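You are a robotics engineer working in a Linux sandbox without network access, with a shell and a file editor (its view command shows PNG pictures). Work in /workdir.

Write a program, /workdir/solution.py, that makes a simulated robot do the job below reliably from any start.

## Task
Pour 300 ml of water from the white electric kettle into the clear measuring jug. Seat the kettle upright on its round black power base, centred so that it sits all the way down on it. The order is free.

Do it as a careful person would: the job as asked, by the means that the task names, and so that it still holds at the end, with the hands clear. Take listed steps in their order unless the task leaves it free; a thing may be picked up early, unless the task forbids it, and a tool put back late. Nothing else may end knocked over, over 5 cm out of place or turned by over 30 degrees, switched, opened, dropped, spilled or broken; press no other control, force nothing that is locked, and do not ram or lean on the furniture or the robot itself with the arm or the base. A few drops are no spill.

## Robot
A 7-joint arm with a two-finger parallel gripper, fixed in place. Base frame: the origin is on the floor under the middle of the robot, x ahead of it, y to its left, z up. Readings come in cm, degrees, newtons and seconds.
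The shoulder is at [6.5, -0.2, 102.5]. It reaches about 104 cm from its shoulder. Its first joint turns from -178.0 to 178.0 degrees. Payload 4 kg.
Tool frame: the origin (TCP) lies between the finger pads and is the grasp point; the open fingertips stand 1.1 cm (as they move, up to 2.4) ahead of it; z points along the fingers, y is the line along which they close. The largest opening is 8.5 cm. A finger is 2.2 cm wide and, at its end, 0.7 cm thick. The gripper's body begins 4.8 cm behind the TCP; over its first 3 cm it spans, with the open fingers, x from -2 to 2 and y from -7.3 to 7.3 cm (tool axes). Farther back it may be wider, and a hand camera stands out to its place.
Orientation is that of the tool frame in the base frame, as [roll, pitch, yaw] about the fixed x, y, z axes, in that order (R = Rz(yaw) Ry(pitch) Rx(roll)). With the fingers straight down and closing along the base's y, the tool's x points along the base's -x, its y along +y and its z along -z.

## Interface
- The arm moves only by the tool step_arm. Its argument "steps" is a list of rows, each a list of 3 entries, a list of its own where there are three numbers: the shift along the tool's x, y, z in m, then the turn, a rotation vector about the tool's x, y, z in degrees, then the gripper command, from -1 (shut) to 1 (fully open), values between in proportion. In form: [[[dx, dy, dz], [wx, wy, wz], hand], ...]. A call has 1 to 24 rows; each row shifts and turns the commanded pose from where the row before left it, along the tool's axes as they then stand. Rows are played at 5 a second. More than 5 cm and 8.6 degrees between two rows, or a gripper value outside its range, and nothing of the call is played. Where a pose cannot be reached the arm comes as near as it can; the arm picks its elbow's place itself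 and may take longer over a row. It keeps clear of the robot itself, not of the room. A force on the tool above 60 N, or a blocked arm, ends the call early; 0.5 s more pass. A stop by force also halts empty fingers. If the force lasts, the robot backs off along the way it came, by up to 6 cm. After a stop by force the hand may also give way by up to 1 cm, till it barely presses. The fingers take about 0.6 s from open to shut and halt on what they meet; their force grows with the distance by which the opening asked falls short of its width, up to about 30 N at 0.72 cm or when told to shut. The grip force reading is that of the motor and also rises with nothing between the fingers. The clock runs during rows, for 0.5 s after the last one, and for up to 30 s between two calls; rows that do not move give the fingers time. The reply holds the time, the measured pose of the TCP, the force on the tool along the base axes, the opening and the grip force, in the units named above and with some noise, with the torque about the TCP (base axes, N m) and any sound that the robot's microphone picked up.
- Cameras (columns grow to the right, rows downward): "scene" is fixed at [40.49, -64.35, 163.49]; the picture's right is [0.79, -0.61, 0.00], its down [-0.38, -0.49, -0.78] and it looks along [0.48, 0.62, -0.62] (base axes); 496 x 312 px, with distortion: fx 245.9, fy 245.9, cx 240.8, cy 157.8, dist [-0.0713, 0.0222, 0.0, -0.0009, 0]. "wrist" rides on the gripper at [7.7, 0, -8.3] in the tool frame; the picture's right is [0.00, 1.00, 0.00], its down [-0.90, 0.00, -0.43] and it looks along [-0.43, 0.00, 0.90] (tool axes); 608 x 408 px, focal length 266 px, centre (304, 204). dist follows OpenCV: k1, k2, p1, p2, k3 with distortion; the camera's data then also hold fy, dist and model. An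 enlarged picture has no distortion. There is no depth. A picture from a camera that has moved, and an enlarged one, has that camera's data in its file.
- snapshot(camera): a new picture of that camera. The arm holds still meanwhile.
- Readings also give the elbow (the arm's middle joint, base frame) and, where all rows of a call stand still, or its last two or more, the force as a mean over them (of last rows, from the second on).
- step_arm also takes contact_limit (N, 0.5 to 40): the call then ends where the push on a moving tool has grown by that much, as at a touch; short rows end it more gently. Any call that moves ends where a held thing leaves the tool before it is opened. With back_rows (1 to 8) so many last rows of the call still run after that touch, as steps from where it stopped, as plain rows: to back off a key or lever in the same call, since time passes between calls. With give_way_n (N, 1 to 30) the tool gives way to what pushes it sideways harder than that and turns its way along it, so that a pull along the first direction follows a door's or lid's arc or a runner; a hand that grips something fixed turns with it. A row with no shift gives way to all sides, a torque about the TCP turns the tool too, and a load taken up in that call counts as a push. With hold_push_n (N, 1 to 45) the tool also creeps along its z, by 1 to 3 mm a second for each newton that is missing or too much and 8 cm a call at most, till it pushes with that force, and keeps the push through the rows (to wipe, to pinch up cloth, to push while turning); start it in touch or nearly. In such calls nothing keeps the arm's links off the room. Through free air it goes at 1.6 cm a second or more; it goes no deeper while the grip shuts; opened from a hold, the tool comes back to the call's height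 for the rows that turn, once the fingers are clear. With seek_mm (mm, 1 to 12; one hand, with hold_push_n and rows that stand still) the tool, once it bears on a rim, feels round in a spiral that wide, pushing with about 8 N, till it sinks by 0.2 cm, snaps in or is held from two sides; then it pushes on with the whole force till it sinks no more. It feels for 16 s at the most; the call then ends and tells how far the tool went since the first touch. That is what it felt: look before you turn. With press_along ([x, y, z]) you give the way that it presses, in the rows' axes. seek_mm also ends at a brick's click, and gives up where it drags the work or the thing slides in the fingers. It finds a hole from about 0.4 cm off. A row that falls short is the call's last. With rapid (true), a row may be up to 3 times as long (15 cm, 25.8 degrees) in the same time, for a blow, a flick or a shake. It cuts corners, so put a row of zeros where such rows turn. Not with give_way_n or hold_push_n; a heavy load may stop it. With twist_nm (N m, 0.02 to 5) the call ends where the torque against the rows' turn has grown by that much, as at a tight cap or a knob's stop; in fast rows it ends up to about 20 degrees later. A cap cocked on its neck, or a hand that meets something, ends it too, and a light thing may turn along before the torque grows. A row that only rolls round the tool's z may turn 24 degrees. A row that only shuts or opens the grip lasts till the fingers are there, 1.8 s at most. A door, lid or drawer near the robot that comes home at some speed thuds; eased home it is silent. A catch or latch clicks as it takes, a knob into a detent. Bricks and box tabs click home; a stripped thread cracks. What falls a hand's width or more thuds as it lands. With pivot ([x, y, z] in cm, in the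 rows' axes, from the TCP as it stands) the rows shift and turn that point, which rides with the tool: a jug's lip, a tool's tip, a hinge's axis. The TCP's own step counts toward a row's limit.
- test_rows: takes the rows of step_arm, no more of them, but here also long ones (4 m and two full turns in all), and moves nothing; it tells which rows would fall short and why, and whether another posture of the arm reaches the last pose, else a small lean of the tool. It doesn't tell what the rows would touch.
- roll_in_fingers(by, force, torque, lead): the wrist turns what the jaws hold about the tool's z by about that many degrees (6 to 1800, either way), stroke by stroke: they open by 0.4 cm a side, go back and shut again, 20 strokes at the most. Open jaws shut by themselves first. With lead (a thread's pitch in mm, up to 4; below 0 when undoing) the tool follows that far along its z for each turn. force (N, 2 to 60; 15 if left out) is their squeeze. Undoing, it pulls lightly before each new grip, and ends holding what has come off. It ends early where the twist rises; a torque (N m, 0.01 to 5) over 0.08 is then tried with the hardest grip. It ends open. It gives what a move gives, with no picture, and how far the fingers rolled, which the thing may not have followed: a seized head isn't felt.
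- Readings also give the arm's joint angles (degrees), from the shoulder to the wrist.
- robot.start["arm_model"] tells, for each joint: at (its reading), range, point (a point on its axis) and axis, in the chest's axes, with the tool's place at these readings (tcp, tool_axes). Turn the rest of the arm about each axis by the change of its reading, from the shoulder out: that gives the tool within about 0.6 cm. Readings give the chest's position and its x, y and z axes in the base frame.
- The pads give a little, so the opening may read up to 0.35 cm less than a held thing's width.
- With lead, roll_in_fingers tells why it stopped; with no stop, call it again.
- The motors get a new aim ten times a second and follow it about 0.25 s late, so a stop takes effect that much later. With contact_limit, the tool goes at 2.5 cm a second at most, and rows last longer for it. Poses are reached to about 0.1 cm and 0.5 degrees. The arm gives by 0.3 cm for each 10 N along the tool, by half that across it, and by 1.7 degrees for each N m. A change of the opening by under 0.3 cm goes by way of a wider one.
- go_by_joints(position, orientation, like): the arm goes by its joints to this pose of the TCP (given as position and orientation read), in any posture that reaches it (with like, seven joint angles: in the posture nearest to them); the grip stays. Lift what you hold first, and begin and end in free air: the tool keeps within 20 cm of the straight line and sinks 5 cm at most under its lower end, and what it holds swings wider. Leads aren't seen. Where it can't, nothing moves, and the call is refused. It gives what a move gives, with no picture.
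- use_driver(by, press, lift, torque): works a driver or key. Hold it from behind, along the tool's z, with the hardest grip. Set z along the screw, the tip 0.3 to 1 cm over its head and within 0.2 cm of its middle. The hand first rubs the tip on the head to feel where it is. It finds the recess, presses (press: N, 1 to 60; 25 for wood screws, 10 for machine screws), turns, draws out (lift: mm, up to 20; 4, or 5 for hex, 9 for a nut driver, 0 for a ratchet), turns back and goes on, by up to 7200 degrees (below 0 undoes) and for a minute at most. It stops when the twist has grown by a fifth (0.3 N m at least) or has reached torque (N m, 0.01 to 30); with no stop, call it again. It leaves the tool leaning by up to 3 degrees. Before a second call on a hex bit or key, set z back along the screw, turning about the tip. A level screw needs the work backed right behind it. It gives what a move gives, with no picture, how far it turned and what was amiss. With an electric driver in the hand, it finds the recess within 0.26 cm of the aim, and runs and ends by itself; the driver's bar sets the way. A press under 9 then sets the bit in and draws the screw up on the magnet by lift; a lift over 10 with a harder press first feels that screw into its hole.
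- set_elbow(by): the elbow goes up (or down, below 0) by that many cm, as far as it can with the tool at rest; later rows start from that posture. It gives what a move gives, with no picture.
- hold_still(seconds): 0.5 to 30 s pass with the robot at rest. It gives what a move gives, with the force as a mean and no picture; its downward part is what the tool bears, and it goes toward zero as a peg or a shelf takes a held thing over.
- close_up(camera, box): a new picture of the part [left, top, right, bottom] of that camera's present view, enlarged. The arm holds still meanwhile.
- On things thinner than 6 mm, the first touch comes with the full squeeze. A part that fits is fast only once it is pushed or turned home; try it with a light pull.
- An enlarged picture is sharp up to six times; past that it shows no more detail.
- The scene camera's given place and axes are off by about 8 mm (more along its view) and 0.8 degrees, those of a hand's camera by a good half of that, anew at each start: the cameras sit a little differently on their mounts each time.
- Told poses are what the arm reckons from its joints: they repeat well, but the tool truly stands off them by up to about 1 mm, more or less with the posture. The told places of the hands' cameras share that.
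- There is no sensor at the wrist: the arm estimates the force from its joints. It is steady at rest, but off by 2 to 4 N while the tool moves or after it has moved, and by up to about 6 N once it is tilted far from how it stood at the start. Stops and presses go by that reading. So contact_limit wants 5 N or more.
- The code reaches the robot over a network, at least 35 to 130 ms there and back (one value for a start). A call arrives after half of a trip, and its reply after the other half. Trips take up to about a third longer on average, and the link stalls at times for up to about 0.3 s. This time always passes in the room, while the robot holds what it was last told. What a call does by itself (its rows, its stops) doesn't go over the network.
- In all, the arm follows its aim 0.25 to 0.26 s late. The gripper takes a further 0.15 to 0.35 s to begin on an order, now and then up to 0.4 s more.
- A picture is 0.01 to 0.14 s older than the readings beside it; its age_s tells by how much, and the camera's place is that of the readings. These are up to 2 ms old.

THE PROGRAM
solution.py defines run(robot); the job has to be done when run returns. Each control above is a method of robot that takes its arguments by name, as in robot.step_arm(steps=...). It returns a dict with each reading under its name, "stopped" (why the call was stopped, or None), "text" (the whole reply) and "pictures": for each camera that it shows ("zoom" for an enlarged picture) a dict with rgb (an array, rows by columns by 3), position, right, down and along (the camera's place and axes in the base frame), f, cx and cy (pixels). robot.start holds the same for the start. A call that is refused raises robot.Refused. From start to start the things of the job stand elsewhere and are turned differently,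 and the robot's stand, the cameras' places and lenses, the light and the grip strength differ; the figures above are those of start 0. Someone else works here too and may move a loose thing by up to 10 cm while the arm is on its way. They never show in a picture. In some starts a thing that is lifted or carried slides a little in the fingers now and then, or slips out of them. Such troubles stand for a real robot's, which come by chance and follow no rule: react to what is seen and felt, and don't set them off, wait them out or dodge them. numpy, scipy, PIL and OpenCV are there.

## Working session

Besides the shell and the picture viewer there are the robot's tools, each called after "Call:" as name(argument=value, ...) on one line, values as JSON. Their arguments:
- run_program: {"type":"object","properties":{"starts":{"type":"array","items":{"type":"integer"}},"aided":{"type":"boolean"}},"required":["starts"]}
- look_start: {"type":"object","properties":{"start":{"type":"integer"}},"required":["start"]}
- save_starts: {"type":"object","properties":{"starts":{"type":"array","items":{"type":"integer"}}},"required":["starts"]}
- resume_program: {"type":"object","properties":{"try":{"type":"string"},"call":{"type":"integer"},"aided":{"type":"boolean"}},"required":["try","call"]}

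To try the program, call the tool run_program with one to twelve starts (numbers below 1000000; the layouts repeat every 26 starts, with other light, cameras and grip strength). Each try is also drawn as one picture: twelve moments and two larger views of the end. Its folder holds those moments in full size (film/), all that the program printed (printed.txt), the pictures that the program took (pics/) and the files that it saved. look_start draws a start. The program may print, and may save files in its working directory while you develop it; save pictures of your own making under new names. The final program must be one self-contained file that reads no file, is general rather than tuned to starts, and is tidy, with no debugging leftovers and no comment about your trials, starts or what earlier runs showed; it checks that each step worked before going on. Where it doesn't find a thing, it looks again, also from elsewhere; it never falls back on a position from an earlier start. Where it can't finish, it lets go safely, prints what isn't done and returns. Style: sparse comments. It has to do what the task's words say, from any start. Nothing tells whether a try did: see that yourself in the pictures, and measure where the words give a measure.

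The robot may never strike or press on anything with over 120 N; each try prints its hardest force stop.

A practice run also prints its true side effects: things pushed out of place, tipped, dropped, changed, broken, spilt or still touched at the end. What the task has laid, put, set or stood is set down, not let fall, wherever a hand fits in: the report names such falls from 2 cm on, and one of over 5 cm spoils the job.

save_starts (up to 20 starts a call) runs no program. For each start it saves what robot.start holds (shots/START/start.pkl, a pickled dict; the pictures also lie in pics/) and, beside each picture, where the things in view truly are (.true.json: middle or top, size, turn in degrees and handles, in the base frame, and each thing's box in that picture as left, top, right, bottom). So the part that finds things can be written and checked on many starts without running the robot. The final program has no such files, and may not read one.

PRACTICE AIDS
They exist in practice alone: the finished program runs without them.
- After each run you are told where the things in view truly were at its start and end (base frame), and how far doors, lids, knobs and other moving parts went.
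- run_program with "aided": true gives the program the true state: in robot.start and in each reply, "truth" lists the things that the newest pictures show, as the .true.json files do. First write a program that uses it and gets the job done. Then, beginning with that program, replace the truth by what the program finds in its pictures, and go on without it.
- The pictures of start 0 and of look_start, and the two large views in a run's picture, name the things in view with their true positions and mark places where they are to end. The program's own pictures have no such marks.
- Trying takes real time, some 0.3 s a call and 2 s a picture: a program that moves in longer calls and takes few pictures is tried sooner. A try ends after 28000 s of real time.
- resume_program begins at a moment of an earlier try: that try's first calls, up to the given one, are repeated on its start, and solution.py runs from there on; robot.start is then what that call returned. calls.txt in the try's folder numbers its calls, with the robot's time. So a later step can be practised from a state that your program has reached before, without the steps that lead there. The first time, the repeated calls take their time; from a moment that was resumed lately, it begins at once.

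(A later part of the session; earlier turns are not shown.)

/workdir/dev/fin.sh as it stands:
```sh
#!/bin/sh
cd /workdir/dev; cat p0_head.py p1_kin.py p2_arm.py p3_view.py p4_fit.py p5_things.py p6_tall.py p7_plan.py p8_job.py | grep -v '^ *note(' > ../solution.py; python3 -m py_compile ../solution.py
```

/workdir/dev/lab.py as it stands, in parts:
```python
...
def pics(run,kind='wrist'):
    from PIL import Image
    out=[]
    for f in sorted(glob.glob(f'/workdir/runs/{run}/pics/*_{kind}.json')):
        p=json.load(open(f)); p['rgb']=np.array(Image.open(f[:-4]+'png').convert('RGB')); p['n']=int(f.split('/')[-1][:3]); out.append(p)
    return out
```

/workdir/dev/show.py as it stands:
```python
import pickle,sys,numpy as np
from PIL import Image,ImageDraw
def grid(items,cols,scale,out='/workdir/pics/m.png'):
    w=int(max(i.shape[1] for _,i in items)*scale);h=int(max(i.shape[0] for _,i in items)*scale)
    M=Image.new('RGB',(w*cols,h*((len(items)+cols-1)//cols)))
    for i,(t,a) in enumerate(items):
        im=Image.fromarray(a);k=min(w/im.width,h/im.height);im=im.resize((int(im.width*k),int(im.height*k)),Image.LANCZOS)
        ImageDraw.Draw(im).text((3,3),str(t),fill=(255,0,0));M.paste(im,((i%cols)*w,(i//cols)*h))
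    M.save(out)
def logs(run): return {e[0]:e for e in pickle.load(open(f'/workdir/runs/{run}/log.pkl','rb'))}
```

Call:
run_program(starts=[1043,1046,1050], aided=true)

```text
start 1043: the program ran to its end; ended at 244 s after 161 calls; force stops 0; side effects: measuring jug was pushed out of place; picture: runs/047_start1043/film.png
truly, at the start (base frame, cm): electric kettle middle [44.1, 40.2, 97.8], turned -162.0 degrees; measuring jug middle [39.2, 15.9, 95.2], turned -24.0 degrees; kettle base top [84.0, 25.0, 89.7], turned -90.0 degrees; kettle lid middle [46.8, 41.0, 107.9], turned to -0.0 degrees (shut 0.0, open 82.0); kettle switch middle [38.8, 48.6, 90.2], turned to -0.0 degrees (shut 0.0, open 14.0)
truly, at the end (base frame, cm): electric kettle middle [85.1, 21.7, 99.4], turned -68.0 degrees; measuring jug middle [43.2, 24.6, 95.2], turned -11.0 degrees; kettle lid middle [84.1, 24.3, 109.5], turned to -0.0 degrees (shut 0.0, open 82.0); teaspoon middle [63.0, 44.3, 88.7], turned -80.0 degrees; tumbler middle [74.2, 45.5, 95.0], turned -90.0 degrees
truly, parts that move: kettle lid turns from 0 (shut) to 82 (open) degrees: -0 at the start, -0 to -0 on the way, -0 at the end; kettle switch turns from 0 (shut) to 14 (open) degrees: -0 at the start, -0 to -0 on the way, 0 at the end; kitchen scale tare button slides from 0 (shut) to 2 (open) mm: -0 at the start, -0 to -0 on the way, -0 at the end; top drawer slides from 0 (shut) to 475 (open) mm: 0 at the start, 0 to 0 on the way, 0 at the end; second drawer slides from 0 (shut) to 475 (open) mm: 0 at the start, 0 to 0 on the way, 0 at the end; lunch box lid turns from 0 (shut) to 105 (open) degrees: -0 at the start, -0 to -0 on the way, -0 at the end
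Done: the jug holds about 292 ml and the kettle is seated on its base.

start 1046: the program ran to its end; ended at 252 s after 163 calls; force stops 0; side effects: measuring jug tipped; spilled 288 ml or g; measuring jug was pushed out of place; measuring jug is still touched; something was spilt; picture: runs/047_start1046/film.png
truly, at the start (base frame, cm): electric kettle middle [45.3, -3.2, 97.8], turned -142.0 degrees; measuring jug middle [24.2, -19.7, 95.2], turned 1.0 degrees; kettle base top [69.2, -47.9, 89.7], turned -127.0 degrees; kettle lid middle [47.6, -1.5, 107.9], turned to -0.0 degrees (shut 0.0, open 82.0); kettle switch middle [37.5, 2.9, 90.2], turned to -0.0 degrees (shut 0.0, open 14.0); teaspoon middle [60.5, -11.7, 88.7], turned -127.0 degrees
truly, at the end (base frame, cm): electric kettle middle [66.5, -49.1, 99.4], turned -152.0 degrees; measuring jug middle [34.4, -46.1, 122.5], turned -50.0 degrees; kettle lid middle [69.0, -47.8, 109.5], turned to -0.0 degrees (shut 0.0, open 82.0); kitchen scale tare button middle [31.8, -50.1, 89.9], slid to -0.0 (shut 0.0, open 0.2); lid middle [49.5, -69.3, 104.7], turned -135.0 degrees; kitchen scale middle [41.7, -52.3, 88.9], turned -135.0 degrees; kettle switch middle [59.8, -41.8, 91.8], turned to 0.0 degrees (shut 0.0, open 14.0); teapot lid middle [29.6, -68.5, 100.9], turned -45.0 degrees; lunch box lid middle [72.2, -65.1, 115.0], turned to -0.0 degrees (shut 0.0, open 105.0); teapot middle [29.4, -68.2, 93.9], turned -45.0 degrees; glass storage jar middle [49.5, -69.3, 96.2], turned -135.0 degrees; dish cloth middle [13.9, -44.0, 89.4], its own corners [[15.0, -39.9, 88.1], [8.3, -41.2, 88.1], [13.8, -54.2, 88.1], [28.7, -42.6, 88.1]], 30% lying open; kettle base plug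 middle [63.6, -66.4, 97.5], turned -135.0 degrees; lunch box middle [72.4, -65.3, 110.4], turned -138.0 degrees
truly, parts that move: kettle lid turns from 0 (shut) to 82 (open) degrees: -0 at the start, -0 to -0 on the way, -0 at the end; kettle switch turns from 0 (shut) to 14 (open) degrees: -0 at the start, -0 to -0 on the way, 0 at the end; kitchen scale tare button slides from 0 (shut) to 2 (open) mm: -0 at the start, -0 to -0 on the way, -0 at the end; top drawer slides from 0 (shut) to 475 (open) mm: 0 at the start, 0 to 0 on the way, 0 at the end; lunch box lid turns from 0 (shut) to 105 (open) degrees: -0 at the start, -0 to -0 on the way, -0 at the end
Done: the jug holds about 297 ml and the kettle is seated on its base.

start 1050: the program ran to its end; ended at 240 s after 167 calls; force stops 0; side effects: measuring jug was pushed out of place; measuring jug is still touched; picture: runs/047_start1050/film.png
truly, at the start (base frame, cm): electric kettle middle [35.8, 35.6, 97.8], turned 175.0 degrees; measuring jug middle [40.0, 15.3, 95.2], turned 178.0 degrees; kettle base top [77.8, 29.6, 89.7], turned 178.0 degrees; kettle lid middle [38.6, 35.3, 107.9], turned to -0.0 degrees (shut 0.0, open 82.0); kettle switch middle [34.2, 45.4, 90.2], turned to -0.0 degrees (shut 0.0, open 14.0); teaspoon middle [51.0, 49.5, 88.7], turned -82.0 degrees
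truly, at the end (base frame, cm): electric kettle middle [76.2, 26.9, 99.4], turned -112.0 degrees; measuring jug middle [52.2, 16.9, 115.3], turned -160.0 degrees; kettle lid middle [77.3, 29.5, 109.5], turned to -0.0 degrees (shut 0.0, open 82.0); kettle switch middle [66.4, 28.3, 91.8], turned to 0.0 degrees (shut 0.0, open 14.0); kitchen scale tare button middle [57.9, 2.0, 89.9], slid to -0.0 (shut 0.0, open 0.2); kitchen scale middle [66.5, 7.5, 88.9], turned -90.0 degrees; kettle base middle [77.8, 29.6, 89.1], turned 178.0 degrees; tumbler middle [64.2, 50.5, 95.0], turned -90.0 degrees; teaspoon middle [51.7, 50.0, 88.7], turned -76.0 degrees; kettle base cord middle [81.9, 16.3, 90.7]; dish cloth middle [40.9, -6.3, 89.4], its own corners [[38.8, -2.6, 88.1], [35.0, -8.3, 88.1], [48.1, -13.5, 88.1], [50.4, 5.1, 88.1]], 30% lying open
truly, parts that move: kettle lid turns from 0 (shut) to 82 (open) degrees: -0 at the start, -0 to -0 on the way, -0 at the end; kettle switch turns from 0 (shut) to 14 (open) degrees: -0 at the start, -0 to -0 on the way, 0 at the end; top drawer slides from 0 (shut) to 475 (open) mm: 0 at the start, 0 to 0 on the way, 0 at the end; kitchen scale tare button slides from 0 (shut) to 2 (open) mm: -0 at the start, -0 to -0 on the way, -0 at the end; second drawer slides from 0 (shut) to 475 (open) mm: 0 at the start, 0 to 0 on the way, 0 at the end; lunch box lid turns from 0 (shut) to 105 (open) degrees: -0 at the start, -0 to -0 on the way, -0 at the end
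Done: the jug holds about 296 ml and the kettle is seated on its base.
```

```bash
cd /workdir/dev; python3 sm.py 047 | cut -c1-300; ./fin.sh; cp ../solution.py sol_v048.py; grep -c 'note' ../solution.py
```

```text
1043(L3); plan 7.90 8.00 55.00; #26 droop -0.78; 75.0:63~ 80.0:177~ 83.0:255~ 84.5:292~; seated 0.91 0.08 -0.23 0.13 0.74 | r 1 0 -1 s 0.1 0.2 0.2; 84.5:296; #40 STOP step_arm stopped in row 8: the held thing left the tool; th [ 40. 22. 113.] [ 20. 13. -16. 76. 4. 91. -59.] [ 0. 2. -1.] []; #41 dump
1046(L6); #26 droop -0.35; 75.0:63~ 80.0:170~ 83.0:246 85.0:297~; seated 0.75 0.27 0.07 0.07 1.25 | r 1 1 0 s -0.1 0.2 0.2; 85.0:295~; #40 STOP step_arm None [ 37. -38. 122.] [-50. 30. 2. 33. -1. 117. 9.] [ 1. 1. -5.] ['out of reach, approached as far as the arm can: row 18 (row 18: joint 6 at its e
1050(L10); plan 7.14 8.00 75.00; #26 droop -0.18; 75.0:63~ 80.0:188 83.0:260 84.3:296; seated 0.83 -0.17 0.13 0.16 0.97 | r 1 0 0 s 0.0 0.1 0.3; 84.3:319; #40 STOP step_arm None [ 52. 21. 122.] [ 25. 31. 2. 31. -2. 117. -5.] [ 0. 0. -5.] ['out of reach, approached as far as the arm can: row 14 (row 
0
```

Call:
run_program(starts=[1052,1053,1054,1055,1056,1057,1058,1059,1060,1061,1062,1063], aided=false)

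```text
start 1052: the program ran to its end; ended at 291 s after 213 calls; force stops 0; side effects: none; picture: runs/048_start1052/film.png
truly, at the start (base frame, cm): electric kettle middle [41.2, 44.7, 97.8], turned 12.0 degrees; measuring jug middle [45.4, 1.5, 95.2], turned 72.0 degrees; kettle base top [90.2, 13.2, 91.0], turned -83.0 degrees; kettle lid middle [38.4, 44.1, 107.9], turned to -0.0 degrees (shut 0.0, open 82.0)
truly, at the end (base frame, cm): electric kettle middle [88.2, 10.6, 99.7], turned -118.0 degrees; measuring jug middle [45.4, 1.5, 95.2], turned 72.0 degrees; kettle lid middle [89.2, 13.3, 109.8], turned to -0.0 degrees (shut 0.0, open 82.0); lunch box lid middle [107.1, 10.0, 115.0], turned to -0.0 degrees (shut 0.0, open 105.0); lid middle [94.0, -9.0, 104.7], turned -90.0 degrees; lunch box middle [107.4, 10.0, 110.4], turned -93.0 degrees; kettle switch middle [78.9, 12.9, 91.7], turned to 0.0 degrees (shut 0.0, open 14.0); kettle base plug middle [101.9, 3.0, 97.5], turned -90.0 degrees; kitchen scale middle [76.1, -2.8, 88.9], turned -89.0 degrees; kettle base middle [90.4, 12.7, 89.5], turned -94.0 degrees; cereal bowl middle [107.4, -12.0, 111.7], turned -90.0 degrees; glass storage jar middle [94.0, -9.0, 96.2], turned -90.0 degrees; teacup middle [107.4, 31.0, 111.4], turned -60.0 degrees; teapot lid middle [79.4, -22.5, 100.9], turned 0.0 degrees; kettle base cord middle [100.6, 6.3, 89.5]; teapot middle [79.0, -22.5, 93.9], turned 0.0 degrees
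truly, parts that move: kettle lid turns from 0 (shut) to 82 (open) degrees: -0 at the start, -0 to -0 on the way, -0 at the end; lunch box lid turns from 0 (shut) to 105 (open) degrees: -0 at the start, -0 to -0 on the way, -0 at the end; kitchen scale tare button slides from 0 (shut) to 2 (open) mm: -0 at the start, -0 to -0 on the way, -0 at the end; dial turns from 0 (shut) to 355 (open) degrees: 0 at the start, 0 to 0 on the way, 0 at the end; kettle switch turns from 0 (shut) to 14 (open) degrees: -0 at the start, -0 to -0 on the way, 0 at the end; top drawer slides from 0 (shut) to 475 (open) mm: 0 at the start, 0 to 0 on the way, 0 at the end
Done: the jug holds about 304 ml and the kettle is seated on its base.

start 1053: the program ran to its end; ended at 220 s after 153 calls; force stops 0; side effects: none; picture: runs/048_start1053/film.png
truly, at the start (base frame, cm): electric kettle middle [38.8, 29.5, 97.8], turned -41.0 degrees; measuring jug middle [37.9, -3.1, 95.2], turned -122.0 degrees; kettle base top [79.0, 15.0, 89.7], turned -90.0 degrees; kettle lid middle [36.7, 31.4, 107.9], turned to -0.0 degrees (shut 0.0, open 82.0); kettle switch middle [34.4, 20.6, 90.2], turned to -0.0 degrees (shut 0.0, open 14.0); dish cloth middle [45.9, -21.3, 89.4], its own corners [[43.8, -17.6, 88.1], [40.0, -23.3, 88.1], [53.1, -28.5, 88.1], [55.4, -9.9, 88.1]], 30% lying open; kitchen scale tare button middle [62.9, -13.0, 89.9], slid to -0.0 (shut 0.0, open 0.2)
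truly, at the end (base frame, cm): electric kettle middle [77.2, 12.3, 99.4], turned -117.0 degrees; measuring jug middle [37.9, -3.1, 95.2], turned -122.0 degrees; kettle lid middle [78.5, 14.8, 109.5], turned to -0.0 degrees (shut 0.0, open 82.0); kettle switch middle [67.5, 14.5, 91.8], turned to 0.0 degrees (shut 0.0, open 14.0); lunch box lid middle [102.1, 5.0, 115.0], turned to -0.0 degrees (shut 0.0, open 105.0); kettle base middle [79.0, 15.0, 89.1], turned -90.0 degrees; lid middle [89.0, -14.0, 104.7], turned -90.0 degrees; lunch box middle [102.4, 5.0, 110.4], turned -93.0 degrees; tumbler middle [69.2, 35.5, 95.0], turned -90.0 degrees; kitchen scale middle [71.5, -7.5, 88.9], turned -90.0 degrees; teacup middle [102.4, 26.0, 111.4], turned -60.0 degrees; kettle base plug middle [96.9, -2.0, 97.5], turned -90.0 degrees; kitchen scale tare button middle [62.9, -13.0, 89.9], slid to -0.0 (shut 0.0, open 0.2); teaspoon middle [56.0, 34.5, 88.7], turned -82.0 degrees; kettle base cord middle [92.7, 3.2, 89.3]; glass storage jar middle [89.0, -14.0, 96.2], turned -90.0 degrees
truly, parts that move: kettle lid turns from 0 (shut) to 82 (open) degrees: -0 at the start, -0 to -0 on the way, -0 at the end; kettle switch turns from 0 (shut) to 14 (open) degrees: -0 at the start, -0 to -0 on the way, 0 at the end; kitchen scale tare button slides from 0 (shut) to 2 (open) mm: -0 at the start, -0 to -0 on the way, -0 at the end; top drawer slides from 0 (shut) to 475 (open) mm: 0 at the start, 0 to 0 on the way, 0 at the end; second drawer slides from 0 (shut) to 475 (open) mm: 0 at the start, 0 to 0 on the way, 0 at the end; lunch box lid turns from 0 (shut) to 105 (open) degrees: -0 at the start, -0 to -0 on the way, -0 at the end
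Done: the jug holds about 297 ml and the kettle is seated on its base.

start 1054: the program ran to its end; ended at 229 s after 165 calls; force stops 0; side effects: none; picture: runs/048_start1054/film.png
truly, at the start (base frame, cm): electric kettle middle [37.4, 21.6, 97.8], turned -119.0 degrees; measuring jug middle [31.4, -5.9, 95.2], turned 81.0 degrees; kettle base top [82.4, 15.4, 89.7], turned 179.0 degrees; kettle lid middle [38.8, 24.1, 107.9], turned to -0.0 degrees (shut 0.0, open 82.0); kettle switch middle [27.8, 24.2, 90.2], turned to -0.0 degrees (shut 0.0, open 14.0)
truly, at the end (base frame, cm): electric kettle middle [83.1, 12.1, 99.4], turned -85.0 degrees; measuring jug middle [31.4, -5.9, 95.2], turned 81.0 degrees; kettle lid middle [83.0, 14.9, 109.5], turned to -0.0 degrees (shut 0.0, open 82.0); lunch box lid middle [102.1, 5.0, 115.0], turned to -0.0 degrees (shut 0.0, open 105.0); lid middle [89.0, -14.0, 104.7], turned -90.0 degrees; lunch box middle [102.4, 5.0, 110.4], turned -93.0 degrees; kettle switch middle [73.7, 8.9, 91.8], turned to 0.0 degrees (shut 0.0, open 14.0); kettle base plug middle [96.9, -2.0, 97.5], turned -90.0 degrees; kettle base cord middle [86.9, 1.8, 90.8]; kettle base middle [82.4, 15.4, 89.1], turned 179.0 degrees; teacup middle [102.4, 26.0, 111.4], turned -60.0 degrees; kitchen scale middle [71.5, -7.5, 88.9], turned -90.0 degrees; glass storage jar middle [89.0, -14.0, 96.2], turned -90.0 degrees; cereal bowl middle [102.4, -17.0, 111.7], turned -90.0 degrees; kitchen scale tare button middle [62.9, -13.0, 89.9], slid to -0.0 (shut 0.0, open 0.2); teapot lid middle [74.4, -27.5, 100.9], turned 0.0 degrees
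truly, parts that move: kettle lid turns from 0 (shut) to 82 (open) degrees: -0 at the start, -0 to -0 on the way, -0 at the end; kettle switch turns from 0 (shut) to 14 (open) degrees: -0 at the start, -0 to -0 on the way, 0 at the end; kitchen scale tare button slides from 0 (shut) to 2 (open) mm: -0 at the start, -0 to -0 on the way, -0 at the end; top drawer slides from 0 (shut) to 475 (open) mm: 0 at the start, 0 to 0 on the way, 0 at the end; second drawer slides from 0 (shut) to 475 (open) mm: 0 at the start, 0 to 0 on the way, 0 at the end; lunch box lid turns from 0 (shut) to 105 (open) degrees: -0 at the start, -0 to -0 on the way, -0 at the end
Done: the jug holds about 298 ml and the kettle is seated on its base.

start 1055: the program ran to its end; ended at 231 s after 161 calls; force stops 0; side effects: none; picture: runs/048_start1055/film.png
truly, at the start (base frame, cm): electric kettle middle [32.9, 25.9, 97.8], turned -120.0 degrees; measuring jug middle [33.3, -5.5, 95.2], turned -14.0 degrees; kettle base top [66.8, 12.8, 89.7], turned -88.0 degrees; dish cloth middle [40.9, -21.3, 89.4], its own corners [[38.8, -17.6, 88.1], [35.0, -23.3, 88.1], [48.1, -28.5, 88.1], [50.4, -9.9, 88.1]], 30% lying open; kitchen scale tare button middle [57.9, -13.0, 89.9], slid to -0.0 (shut 0.0, open 0.2); kettle lid middle [34.4, 28.3, 107.9], turned to -0.0 degrees (shut 0.0, open 82.0); teapot lid middle [69.4, -27.5, 100.9], turned 0.0 degrees
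truly, at the end (base frame, cm): electric kettle middle [65.2, 10.4, 99.4], turned -118.0 degrees; measuring jug middle [33.3, -5.5, 95.2], turned -14.0 degrees; kettle lid middle [66.6, 12.9, 109.5], turned to -0.0 degrees (shut 0.0, open 82.0); kettle switch middle [55.6, 12.8, 91.8], turned to 0.0 degrees (shut 0.0, open 14.0); kettle base middle [66.8, 12.8, 89.1], turned -88.0 degrees; kitchen scale middle [66.5, -7.5, 88.9], turned -90.0 degrees; lid middle [84.0, -14.0, 104.7], turned -90.0 degrees; tumbler middle [64.2, 35.5, 95.0], turned -90.0 degrees; teaspoon middle [51.0, 34.5, 88.7], turned -82.0 degrees; lunch box lid middle [97.1, 5.0, 115.0], turned to -0.0 degrees (shut 0.0, open 105.0); kettle base cord middle [83.7, 3.1, 89.9]; lunch box middle [97.4, 5.0, 110.4], turned -93.0 degrees; kettle base plug middle [91.9, -2.0, 97.5], turned -90.0 degrees
truly, parts that move: kitchen scale tare button slides from 0 (shut) to 2 (open) mm: -0 at the start, -0 to -0 on the way, -0 at the end; kettle lid turns from 0 (shut) to 82 (open) degrees: -0 at the start, -0 to -0 on the way, -0 at the end; kettle switch turns from 0 (shut) to 14 (open) degrees: -0 at the start, -0 to -0 on the way, 0 at the end; top drawer slides from 0 (shut) to 475 (open) mm: 0 at the start, 0 to 0 on the way, 0 at the end; second drawer slides from 0 (shut) to 475 (open) mm: 0 at the start, 0 to 0 on the way, 0 at the end; lunch box lid turns from 0 (shut) to 105 (open) degrees: -0 at the start, -0 to -0 on the way, -0 at the end; dial turns from 0 (shut) to 355 (open) degrees: 0 at the start, 0 to 0 on the way, 0 at the end
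Done: the jug holds about 292 ml and the kettle is seated on its base.

start 1056: the program ran to its end; ended at 191 s after 140 calls; force stops 0; side effects: none; picture: runs/048_start1056/film.png
truly, at the start (base frame, cm): electric kettle middle [36.5, 44.5, 97.8], turned 3.0 degrees; measuring jug middle [42.0, 6.8, 95.2], turned -60.0 degrees; kettle base top [71.5, 19.5, 89.7], turned -104.0 degrees; kettle lid middle [33.7, 44.4, 107.9], turned to -0.0 degrees (shut 0.0, open 82.0); kettle switch middle [39.5, 35.0, 90.2], turned to -0.0 degrees (shut 0.0, open 14.0); teaspoon middle [56.0, 39.5, 88.7], turned -82.0 degrees
truly, at the end (base frame, cm): electric kettle middle [70.0, 16.7, 99.4], turned -118.0 degrees; measuring jug middle [42.0, 6.8, 95.2], turned -60.0 degrees; kettle lid middle [71.3, 19.2, 109.5], turned to -0.0 degrees (shut 0.0, open 82.0); kettle switch middle [60.3, 19.0, 91.8], turned to 0.0 degrees (shut 0.0, open 14.0); kettle base middle [71.5, 19.5, 89.1], turned -104.0 degrees; kitchen scale middle [71.5, -2.5, 88.9], turned -90.0 degrees; tumbler middle [69.2, 40.5, 95.0], turned -90.0 degrees; teaspoon middle [56.0, 39.5, 88.7], turned -82.0 degrees; lid middle [89.0, -9.0, 104.7], turned -90.0 degrees; lunch box lid middle [102.1, 10.0, 115.0], turned to -0.0 degrees (shut 0.0, open 105.0); kettle base cord middle [87.6, 8.0, 90.5]; lunch box middle [102.4, 10.0, 110.4], turned -93.0 degrees
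truly, parts that move: kettle lid turns from 0 (shut) to 82 (open) degrees: -0 at the start, -0 to -0 on the way, -0 at the end; kettle switch turns from 0 (shut) to 14 (open) degrees: -0 at the start, -0 to -0 on the way, 0 at the end; top drawer slides from 0 (shut) to 475 (open) mm: 0 at the start, 0 to 0 on the way, 0 at the end; second drawer slides from 0 (shut) to 475 (open) mm: 0 at the start, 0 to 0 on the way, 0 at the end; kitchen scale tare button slides from 0 (shut) to 2 (open) mm: -0 at the start, -0 to -0 on the way, -0 at the end; lunch box lid turns from 0 (shut) to 105 (open) degrees: -0 at the start, -0 to -0 on the way, -0 at the end
Done: the jug holds about 297 ml and the kettle is seated on its base.

start 1057: the program ran to its end; ended at 214 s after 152 calls; force stops 0; side effects: none; picture: runs/048_start1057/film.png
truly, at the start (base frame, cm): electric kettle middle [30.4, 29.2, 97.8], turned 87.0 degrees; measuring jug middle [29.6, 2.1, 95.2], turned -159.0 degrees; kettle base top [71.4, 20.3, 89.7], turned -72.0 degrees; dish cloth middle [40.9, -16.3, 89.4], its own corners [[38.8, -12.6, 88.1], [35.0, -18.3, 88.1], [48.1, -23.5, 88.1], [50.4, -4.9, 88.1]], 30% lying open; kettle lid middle [30.2, 26.4, 107.9], turned to -0.0 degrees (shut 0.0, open 82.0); kitchen scale tare button middle [57.9, -8.0, 89.9], slid to -0.0 (shut 0.0, open 0.2); teapot lid middle [69.4, -22.5, 100.9], turned 0.0 degrees
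truly, at the end (base frame, cm): electric kettle middle [70.1, 17.3, 99.4], turned -113.0 degrees; measuring jug middle [29.6, 2.1, 95.2], turned -159.0 degrees; kettle lid middle [71.2, 19.8, 109.5], turned to -0.0 degrees (shut 0.0, open 82.0); kettle switch middle [60.3, 18.8, 91.8], turned to 0.0 degrees (shut 0.0, open 14.0); kettle base middle [71.4, 20.3, 89.1], turned -72.0 degrees; lunch box lid middle [97.1, 10.0, 115.0], turned to -0.0 degrees (shut 0.0, open 105.0); lid middle [84.0, -9.0, 104.7], turned -90.0 degrees; kitchen scale middle [66.5, -2.5, 88.9], turned -90.0 degrees; tumbler middle [64.2, 40.5, 95.0], turned -90.0 degrees; lunch box middle [97.4, 10.0, 110.4], turned -93.0 degrees; kitchen scale tare button middle [57.9, -8.0, 89.9], slid to -0.0 (shut 0.0, open 0.2); kettle base plug middle [91.9, 3.0, 97.5], turned -90.0 degrees; teacup middle [97.4, 31.0, 111.4], turned -60.0 degrees; kettle base cord middle [86.4, 10.8, 89.8]; teaspoon middle [51.0, 39.5, 88.7], turned -82.0 degrees; glass storage jar middle [84.0, -9.0, 96.2], turned -90.0 degrees
truly, parts that move: kettle lid turns from 0 (shut) to 82 (open) degrees: -0 at the start, -0 to -0 on the way, -0 at the end; kitchen scale tare button slides from 0 (shut) to 2 (open) mm: -0 at the start, -0 to -0 on the way, -0 at the end; kettle switch turns from 0 (shut) to 14 (open) degrees: -0 at the start, -0 to -0 on the way, 0 at the end; top drawer slides from 0 (shut) to 475 (open) mm: 0 at the start, 0 to 0 on the way, 0 at the end; second drawer slides from 0 (shut) to 475 (open) mm: 0 at the start, 0 to 0 on the way, 0 at the end; lunch box lid turns from 0 (shut) to 105 (open) degrees: -0 at the start, -0 to -0 on the way, -0 at the end
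Done: the jug holds about 302 ml and the kettle is seated on its base.

start 1058: the program ran to its end; ended at 200 s after 150 calls; force stops 0; side effects: none; picture: runs/048_start1058/film.png
truly, at the start (base frame, cm): electric kettle middle [47.0, 24.8, 97.8], turned -90.0 degrees; measuring jug middle [48.0, 3.5, 95.2], turned -90.0 degrees; kettle base top [84.0, 20.0, 89.7], turned -90.0 degrees; kettle lid middle [47.1, 27.6, 107.9], turned to -0.0 degrees (shut 0.0, open 82.0); kettle switch middle [37.3, 22.4, 90.2], turned to -0.0 degrees (shut 0.0, open 14.0)
truly, at the end (base frame, cm): electric kettle middle [81.9, 17.2, 99.4], turned -122.0 degrees; measuring jug middle [48.0, 3.5, 95.2], turned -90.0 degrees; kettle lid middle [83.4, 19.6, 109.5], turned to -0.0 degrees (shut 0.0, open 82.0); kettle switch middle [72.5, 20.4, 91.8], turned to 0.0 degrees (shut 0.0, open 14.0); lunch box lid middle [107.1, 10.0, 115.0], turned to -0.0 degrees (shut 0.0, open 105.0); kettle base middle [84.0, 20.0, 89.1], turned -90.0 degrees; lunch box middle [107.4, 10.0, 110.4], turned -93.0 degrees; lid middle [94.0, -9.0, 104.7], turned -90.0 degrees; tumbler middle [74.2, 40.5, 95.0], turned -90.0 degrees; kitchen scale middle [76.5, -2.5, 88.9], turned -90.0 degrees; teacup middle [107.4, 31.0, 111.4], turned -60.0 degrees; kettle base plug middle [101.9, 3.0, 97.5], turned -90.0 degrees; teaspoon middle [61.0, 39.5, 88.7], turned -82.0 degrees; kettle base cord middle [97.7, 8.2, 89.3]; glass storage jar middle [94.0, -9.0, 96.2], turned -90.0 degrees; tumbler middle [74.2, 50.0, 95.0], turned -90.0 degrees
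truly, parts that move: kettle lid turns from 0 (shut) to 82 (open) degrees: -0 at the start, -0 to -0 on the way, -0 at the end; kettle switch turns from 0 (shut) to 14 (open) degrees: -0 at the start, -0 to -0 on the way, 0 at the end; top drawer slides from 0 (shut) to 475 (open) mm: 0 at the start, 0 to 0 on the way, 0 at the end; kitchen scale tare button slides from 0 (shut) to 2 (open) mm: -0 at the start, -0 to -0 on the way, -0 at the end; second drawer slides from 0 (shut) to 475 (open) mm: 0 at the start, 0 to 0 on the way, 0 at the end; lunch box lid turns from 0 (shut) to 105 (open) degrees: -0 at the start, -0 to -0 on the way, -0 at the end
Done: the jug holds about 297 ml and the kettle is seated on its base.

start 1059: the program ran to its end; ended at 335 s after 248 calls; force stops 0; side effects: none; picture: runs/048_start1059/film.png
truly, at the start (base frame, cm): electric kettle middle [34.4, 22.4, 97.8], turned -90.0 degrees; measuring jug middle [31.8, -7.5, 95.2], turned 162.0 degrees; kettle base top [82.7, 0.8, 90.0], turned -114.0 degrees; kettle lid middle [34.5, 25.2, 107.9], turned to -0.0 degrees (shut 0.0, open 82.0); kettle switch middle [24.7, 20.0, 90.2], turned to -0.0 degrees (shut 0.0, open 14.0); teaspoon middle [51.0, 29.5, 88.7], turned -82.0 degrees
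truly, at the end (base frame, cm): electric kettle middle [81.4, -1.3, 100.1], turned -118.0 degrees; measuring jug middle [31.8, -7.5, 95.2], turned 162.0 degrees; kettle lid middle [81.3, 1.1, 110.3], turned to -0.0 degrees (shut 0.0, open 82.0); lunch box lid middle [97.1, 0.0, 115.0], turned to -0.0 degrees (shut 0.0, open 105.0); lid middle [84.0, -19.0, 104.7], turned -90.0 degrees; lunch box middle [97.4, 0.0, 110.4], turned -93.0 degrees; kettle base plug middle [91.9, -7.0, 97.5], turned -91.0 degrees; kettle switch middle [72.9, 1.2, 91.3], turned to 0.0 degrees (shut 0.0, open 14.0); cereal bowl middle [97.4, -22.0, 111.7], turned -90.0 degrees; glass storage jar middle [84.0, -19.0, 96.2], turned -90.0 degrees; teacup middle [97.4, 21.0, 111.4], turned -60.0 degrees; kettle base middle [84.1, 0.8, 89.5], turned -97.0 degrees; kitchen scale middle [65.9, -12.8, 88.9], turned -88.0 degrees; teapot lid middle [69.4, -32.5, 100.9], turned 0.0 degrees; teapot middle [69.0, -32.5, 93.9], turned 0.0 degrees; dial middle [97.4, -37.0, 113.1], turned to 0.0 degrees (shut 0.0, open 355.0)
truly, parts that move: kettle lid turns from 0 (shut) to 82 (open) degrees: -0 at the start, -0 to -0 on the way, -0 at the end; kettle switch turns from 0 (shut) to 14 (open) degrees: -0 at the start, -0 to -0 on the way, 0 at the end; lunch box lid turns from 0 (shut) to 105 (open) degrees: -0 at the start, -0 to -0 on the way, -0 at the end; kitchen scale tare button slides from 0 (shut) to 2 (open) mm: -0 at the start, -0 to -0 on the way, -0 at the end; top drawer slides from 0 (shut) to 475 (open) mm: 0 at the start, 0 to 0 on the way, 0 at the end; second drawer slides from 0 (shut) to 475 (open) mm: 0 at the start, 0 to 0 on the way, 0 at the end; dial turns from 0 (shut) to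 355 (open) degrees: 0 at the start, 0 to 0 on the way, 0 at the end
Not done: the kettle is not seated on its base.

start 1060: the program ran to its end; ended at 318 s after 236 calls; force stops 0; side effects: none; picture: runs/048_start1060/film.png
truly, at the start (base frame, cm): electric kettle middle [37.0, 25.9, 97.8], turned 175.0 degrees; measuring jug middle [40.2, -3.9, 95.2], turned -174.0 degrees; kettle base top [87.1, 8.5, 90.6], turned 125.0 degrees; kettle lid middle [39.8, 25.6, 107.9], turned to -0.0 degrees (shut 0.0, open 82.0); dish cloth middle [45.9, -16.3, 89.4], its own corners [[43.8, -12.6, 88.1], [40.0, -18.3, 88.1], [53.1, -23.5, 88.1], [55.4, -4.8, 88.1]], 30% lying open; kitchen scale tare button middle [61.6, -9.0, 89.9], slid to -0.0 (shut 0.0, open 0.2)
truly, at the end (base frame, cm): electric kettle middle [86.2, 7.8, 100.2], turned -111.0 degrees; measuring jug middle [40.2, -3.9, 95.2], turned -174.0 degrees; kettle lid middle [86.9, 10.9, 110.1], turned to -0.0 degrees (shut 0.0, open 82.0); lid middle [89.0, -9.0, 104.7], turned -90.0 degrees; lunch box lid middle [102.1, 10.0, 115.0], turned to -0.0 degrees (shut 0.0, open 105.0); lunch box middle [102.4, 10.0, 110.4], turned -93.0 degrees; kettle switch middle [76.7, 8.6, 92.1], turned to 0.0 degrees (shut 0.0, open 14.0); kettle base plug middle [96.9, 3.0, 97.5], turned -90.0 degrees; cereal bowl middle [102.4, -12.0, 111.7], turned -90.0 degrees; glass storage jar middle [89.0, -9.0, 96.2], turned -90.0 degrees; kettle base cord middle [88.9, 4.9, 89.7]; kitchen scale middle [70.2, -3.4, 88.9], turned -89.0 degrees; kettle base middle [87.4, 10.2, 89.5], turned 126.0 degrees; teapot lid middle [74.4, -22.5, 100.9], turned 0.0 degrees; teacup middle [102.4, 31.0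, 111.4], turned -60.0 degrees; kitchen scale tare button middle [61.6, -9.0, 89.9], slid to -0.0 (shut 0.0, open 0.2)
truly, parts that move: kettle lid turns from 0 (shut) to 82 (open) degrees: -0 at the start, -0 to -0 on the way, -0 at the end; kitchen scale tare button slides from 0 (shut) to 2 (open) mm: -0 at the start, -0 to -0 on the way, -0 at the end; kettle switch turns from 0 (shut) to 14 (open) degrees: -0 at the start, -0 to -0 on the way, 0 at the end; lunch box lid turns from 0 (shut) to 105 (open) degrees: -0 at the start, -0 to -0 on the way, -0 at the end; dial turns from 0 (shut) to 355 (open) degrees: 0 at the start, 0 to 0 on the way, 0 at the end; top drawer slides from 0 (shut) to 475 (open) mm: 0 at the start, 0 to 0 on the way, 0 at the end
Not done: the kettle is not seated on its base.

start 1061: the program ran to its end; ended at 227 s after 154 calls; force stops 0; side effects: none; picture: runs/048_start1061/film.png
truly, at the start (base frame, cm): electric kettle middle [27.9, 34.6, 97.8], turned 93.0 degrees; measuring jug middle [30.2, 7.1, 95.2], turned 112.0 degrees; kettle base top [74.0, 20.0, 89.7], turned -90.0 degrees; kettle lid middle [28.0, 31.8, 107.9], turned to -0.0 degrees (shut 0.0, open 82.0); kettle switch middle [37.5, 37.5, 90.2], turned to -0.0 degrees (shut 0.0, open 14.0); teaspoon middle [51.0, 39.5, 88.7], turned -82.0 degrees
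truly, at the end (base frame, cm): electric kettle middle [72.4, 17.2, 99.4], turned -117.0 degrees; measuring jug middle [30.2, 7.1, 95.2], turned 112.0 degrees; kettle lid middle [73.7, 19.7, 109.5], turned to -0.0 degrees (shut 0.0, open 82.0); kettle switch middle [62.7, 19.4, 91.8], turned to 0.0 degrees (shut 0.0, open 14.0); lunch box lid middle [97.1, 10.0, 115.0], turned to -0.0 degrees (shut 0.0, open 105.0); kettle base middle [74.0, 20.0, 89.1], turned -90.0 degrees; lid middle [84.0, -9.0, 104.7], turned -90.0 degrees; lunch box middle [97.4, 10.0, 110.4], turned -93.0 degrees; kitchen scale middle [66.5, -2.5, 88.9], turned -90.0 degrees; tumbler middle [64.2, 40.5, 95.0], turned -90.0 degrees; teacup middle [97.4, 31.0, 111.4], turned -60.0 degrees; kettle base plug middle [91.9, 3.0, 97.5], turned -90.0 degrees; kitchen scale tare button middle [57.9, -8.0, 89.9], slid to -0.0 (shut 0.0, open 0.2); kettle base cord middle [87.7, 8.2, 89.3]; teaspoon middle [51.0, 39.5, 88.7], turned -82.0 degrees; glass storage jar middle [84.0, -9.0, 96.2], turned -90.0 degrees
truly, parts that move: kettle lid turns from 0 (shut) to 82 (open) degrees: -0 at the start, -0 to -0 on the way, -0 at the end; kettle switch turns from 0 (shut) to 14 (open) degrees: -0 at the start, -0 to -0 on the way, 0 at the end; kitchen scale tare button slides from 0 (shut) to 2 (open) mm: -0 at the start, -0 to -0 on the way, -0 at the end; top drawer slides from 0 (shut) to 475 (open) mm: 0 at the start, 0 to 0 on the way, 0 at the end; lunch box lid turns from 0 (shut) to 105 (open) degrees: -0 at the start, -0 to -0 on the way, -0 at the end
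Done: the jug holds about 298 ml and the kettle is seated on its base.

start 1062: the program ran to its end; ended at 202 s after 145 calls; force stops 0; side effects: none; picture: runs/048_start1062/film.png
truly, at the start (base frame, cm): electric kettle middle [34.4, 44.5, 97.8], turned -9.0 degrees; measuring jug middle [44.8, 13.6, 95.2], turned -98.0 degrees; kettle base top [80.2, 30.3, 89.7], turned -160.0 degrees; kettle lid middle [31.7, 45.0, 107.9], turned to -0.0 degrees (shut 0.0, open 82.0); kettle switch middle [35.3, 34.6, 90.2], turned to -0.0 degrees (shut 0.0, open 14.0); teaspoon middle [51.0, 49.5, 88.7], turned -82.0 degrees
truly, at the end (base frame, cm): electric kettle middle [78.7, 27.4, 99.4], turned -112.0 degrees; measuring jug middle [44.8, 13.6, 95.2], turned -98.0 degrees; kettle lid middle [79.8, 29.9, 109.5], turned to -0.0 degrees (shut 0.0, open 82.0); lunch box lid middle [97.1, 20.0, 115.0], turned to -0.0 degrees (shut 0.0, open 105.0); lunch box middle [97.4, 20.0, 110.4], turned -93.0 degrees; kettle switch middle [68.9, 28.8, 91.8], turned to 0.0 degrees (shut 0.0, open 14.0); lid middle [84.0, 1.0, 104.7], turned -90.0 degrees; teacup middle [97.4, 41.0, 111.4], turned -60.0 degrees; kettle base plug middle [91.9, 13.0, 97.5], turned -90.0 degrees; kettle base middle [80.2, 30.3, 89.1], turned -160.0 degrees; kitchen scale middle [66.5, 7.5, 88.9], turned -90.0 degrees; kettle base cord middle [85.2, 15.0, 89.4]; tumbler middle [64.2, 50.5, 95.0], turned -90.0 degrees; glass storage jar middle [84.0, 1.0, 96.2], turned -90.0 degrees; cereal bowl middle [97.4, -2.0, 111.7], turned -90.0 degrees; kitchen scale tare button middle [57.9, 2.0, 89.9], slid to -0.0 (shut 0.0, open 0.2)
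truly, parts that move: kettle lid turns from 0 (shut) to 82 (open) degrees: -0 at the start, -0 to -0 on the way, -0 at the end; kettle switch turns from 0 (shut) to 14 (open) degrees: -0 at the start, -0 to -0 on the way, 0 at the end; kitchen scale tare button slides from 0 (shut) to 2 (open) mm: -0 at the start, -0 to -0 on the way, -0 at the end; top drawer slides from 0 (shut) to 475 (open) mm: 0 at the start, 0 to 0 on the way, 0 at the end; lunch box lid turns from 0 (shut) to 105 (open) degrees: -0 at the start, -0 to -0 on the way, -0 at the end
Done: the jug holds about 296 ml and the kettle is seated on its base.

start 1063: the program ran to its end; ended at 203 s after 145 calls; force stops 0; side effects: none; picture: runs/048_start1063/film.png
truly, at the start (base frame, cm): electric kettle middle [58.7, -7.4, 97.8], turned -95.0 degrees; measuring jug middle [36.9, -36.2, 95.2], turned 27.0 degrees; kettle base top [76.2, -50.3, 89.7], turned -129.0 degrees; kettle lid middle [59.0, -4.6, 107.9], turned to -0.0 degrees (shut 0.0, open 82.0); kettle switch middle [48.9, -8.9, 90.2], turned to -0.0 degrees (shut 0.0, open 14.0)
truly, at the end (base frame, cm): electric kettle middle [73.4, -51.6, 99.4], turned -158.0 degrees; measuring jug middle [36.9, -36.2, 95.2], turned 27.0 degrees; kettle lid middle [76.1, -50.6, 109.5], turned to -0.0 degrees (shut 0.0, open 82.0); kettle switch middle [67.6, -43.5, 91.8], turned to 0.0 degrees (shut 0.0, open 14.0); lunch box lid middle [86.4, -72.2, 115.0], turned to -0.0 degrees (shut 0.0, open 105.0); lid middle [63.7, -76.4, 104.7], turned -135.0 degrees; lunch box middle [86.6, -72.4, 110.4], turned -138.0 degrees; kettle base middle [76.2, -50.3, 89.1], turned -129.0 degrees; kitchen scale middle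 [55.9, -59.4, 88.9], turned -135.0 degrees; kettle base plug middle [77.7, -73.5, 97.5], turned -135.0 degrees; teacup middle [101.4, -57.5, 111.4], turned -105.0 degrees; kitchen scale tare button middle [45.9, -57.2, 89.9], slid to -0.0 (shut 0.0, open 0.2); tumbler middle [84.6, -27.3, 95.0], turned -135.0 degrees; glass storage jar middle [63.7, -76.4, 96.2], turned -135.0 degrees; kettle base cord middle [78.5, -67.6, 89.3]; teapot lid middle [43.8, -75.6, 100.9], turned -45.0 degrees
truly, parts that move: kettle lid turns from 0 (shut) to 82 (open) degrees: -0 at the start, -0 to -0 on the way, -0 at the end; kettle switch turns from 0 (shut) to 14 (open) degrees: -0 at the start, -0 to -0 on the way, 0 at the end; top drawer slides from 0 (shut) to 475 (open) mm: 0 at the start, 0 to 0 on the way, 0 at the end; kitchen scale tare button slides from 0 (shut) to 2 (open) mm: -0 at the start, -0 to -0 on the way, -0 at the end; dial turns from 0 (shut) to 355 (open) degrees: 0 at the start, 0 to 0 on the way, 0 at the end; lunch box lid turns from 0 (shut) to 105 (open) degrees: -0 at the start, -0 to -0 on the way, -0 at the end
Done: the jug holds about 292 ml and the kettle is seated on its base.
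```

```bash
cd /workdir/dev; cmp ../solution.py sol_v048.py && echo same; cat > t66.py <<'EOF'
exec(open('lab.py').read()); import sys
it=[]
for d in ('048_start1052','048_start1059','048_start1060'):
    Z=pics(d,'zoom')[:3]
    it+=[(d[4:]+' %d'%p['n'],(255*(p['rgb']/255.)**.55).astype(np.uint8)) for p in Z]
grid(it,3,.85)
EOF
python3 t66.py
```

```text
same
```

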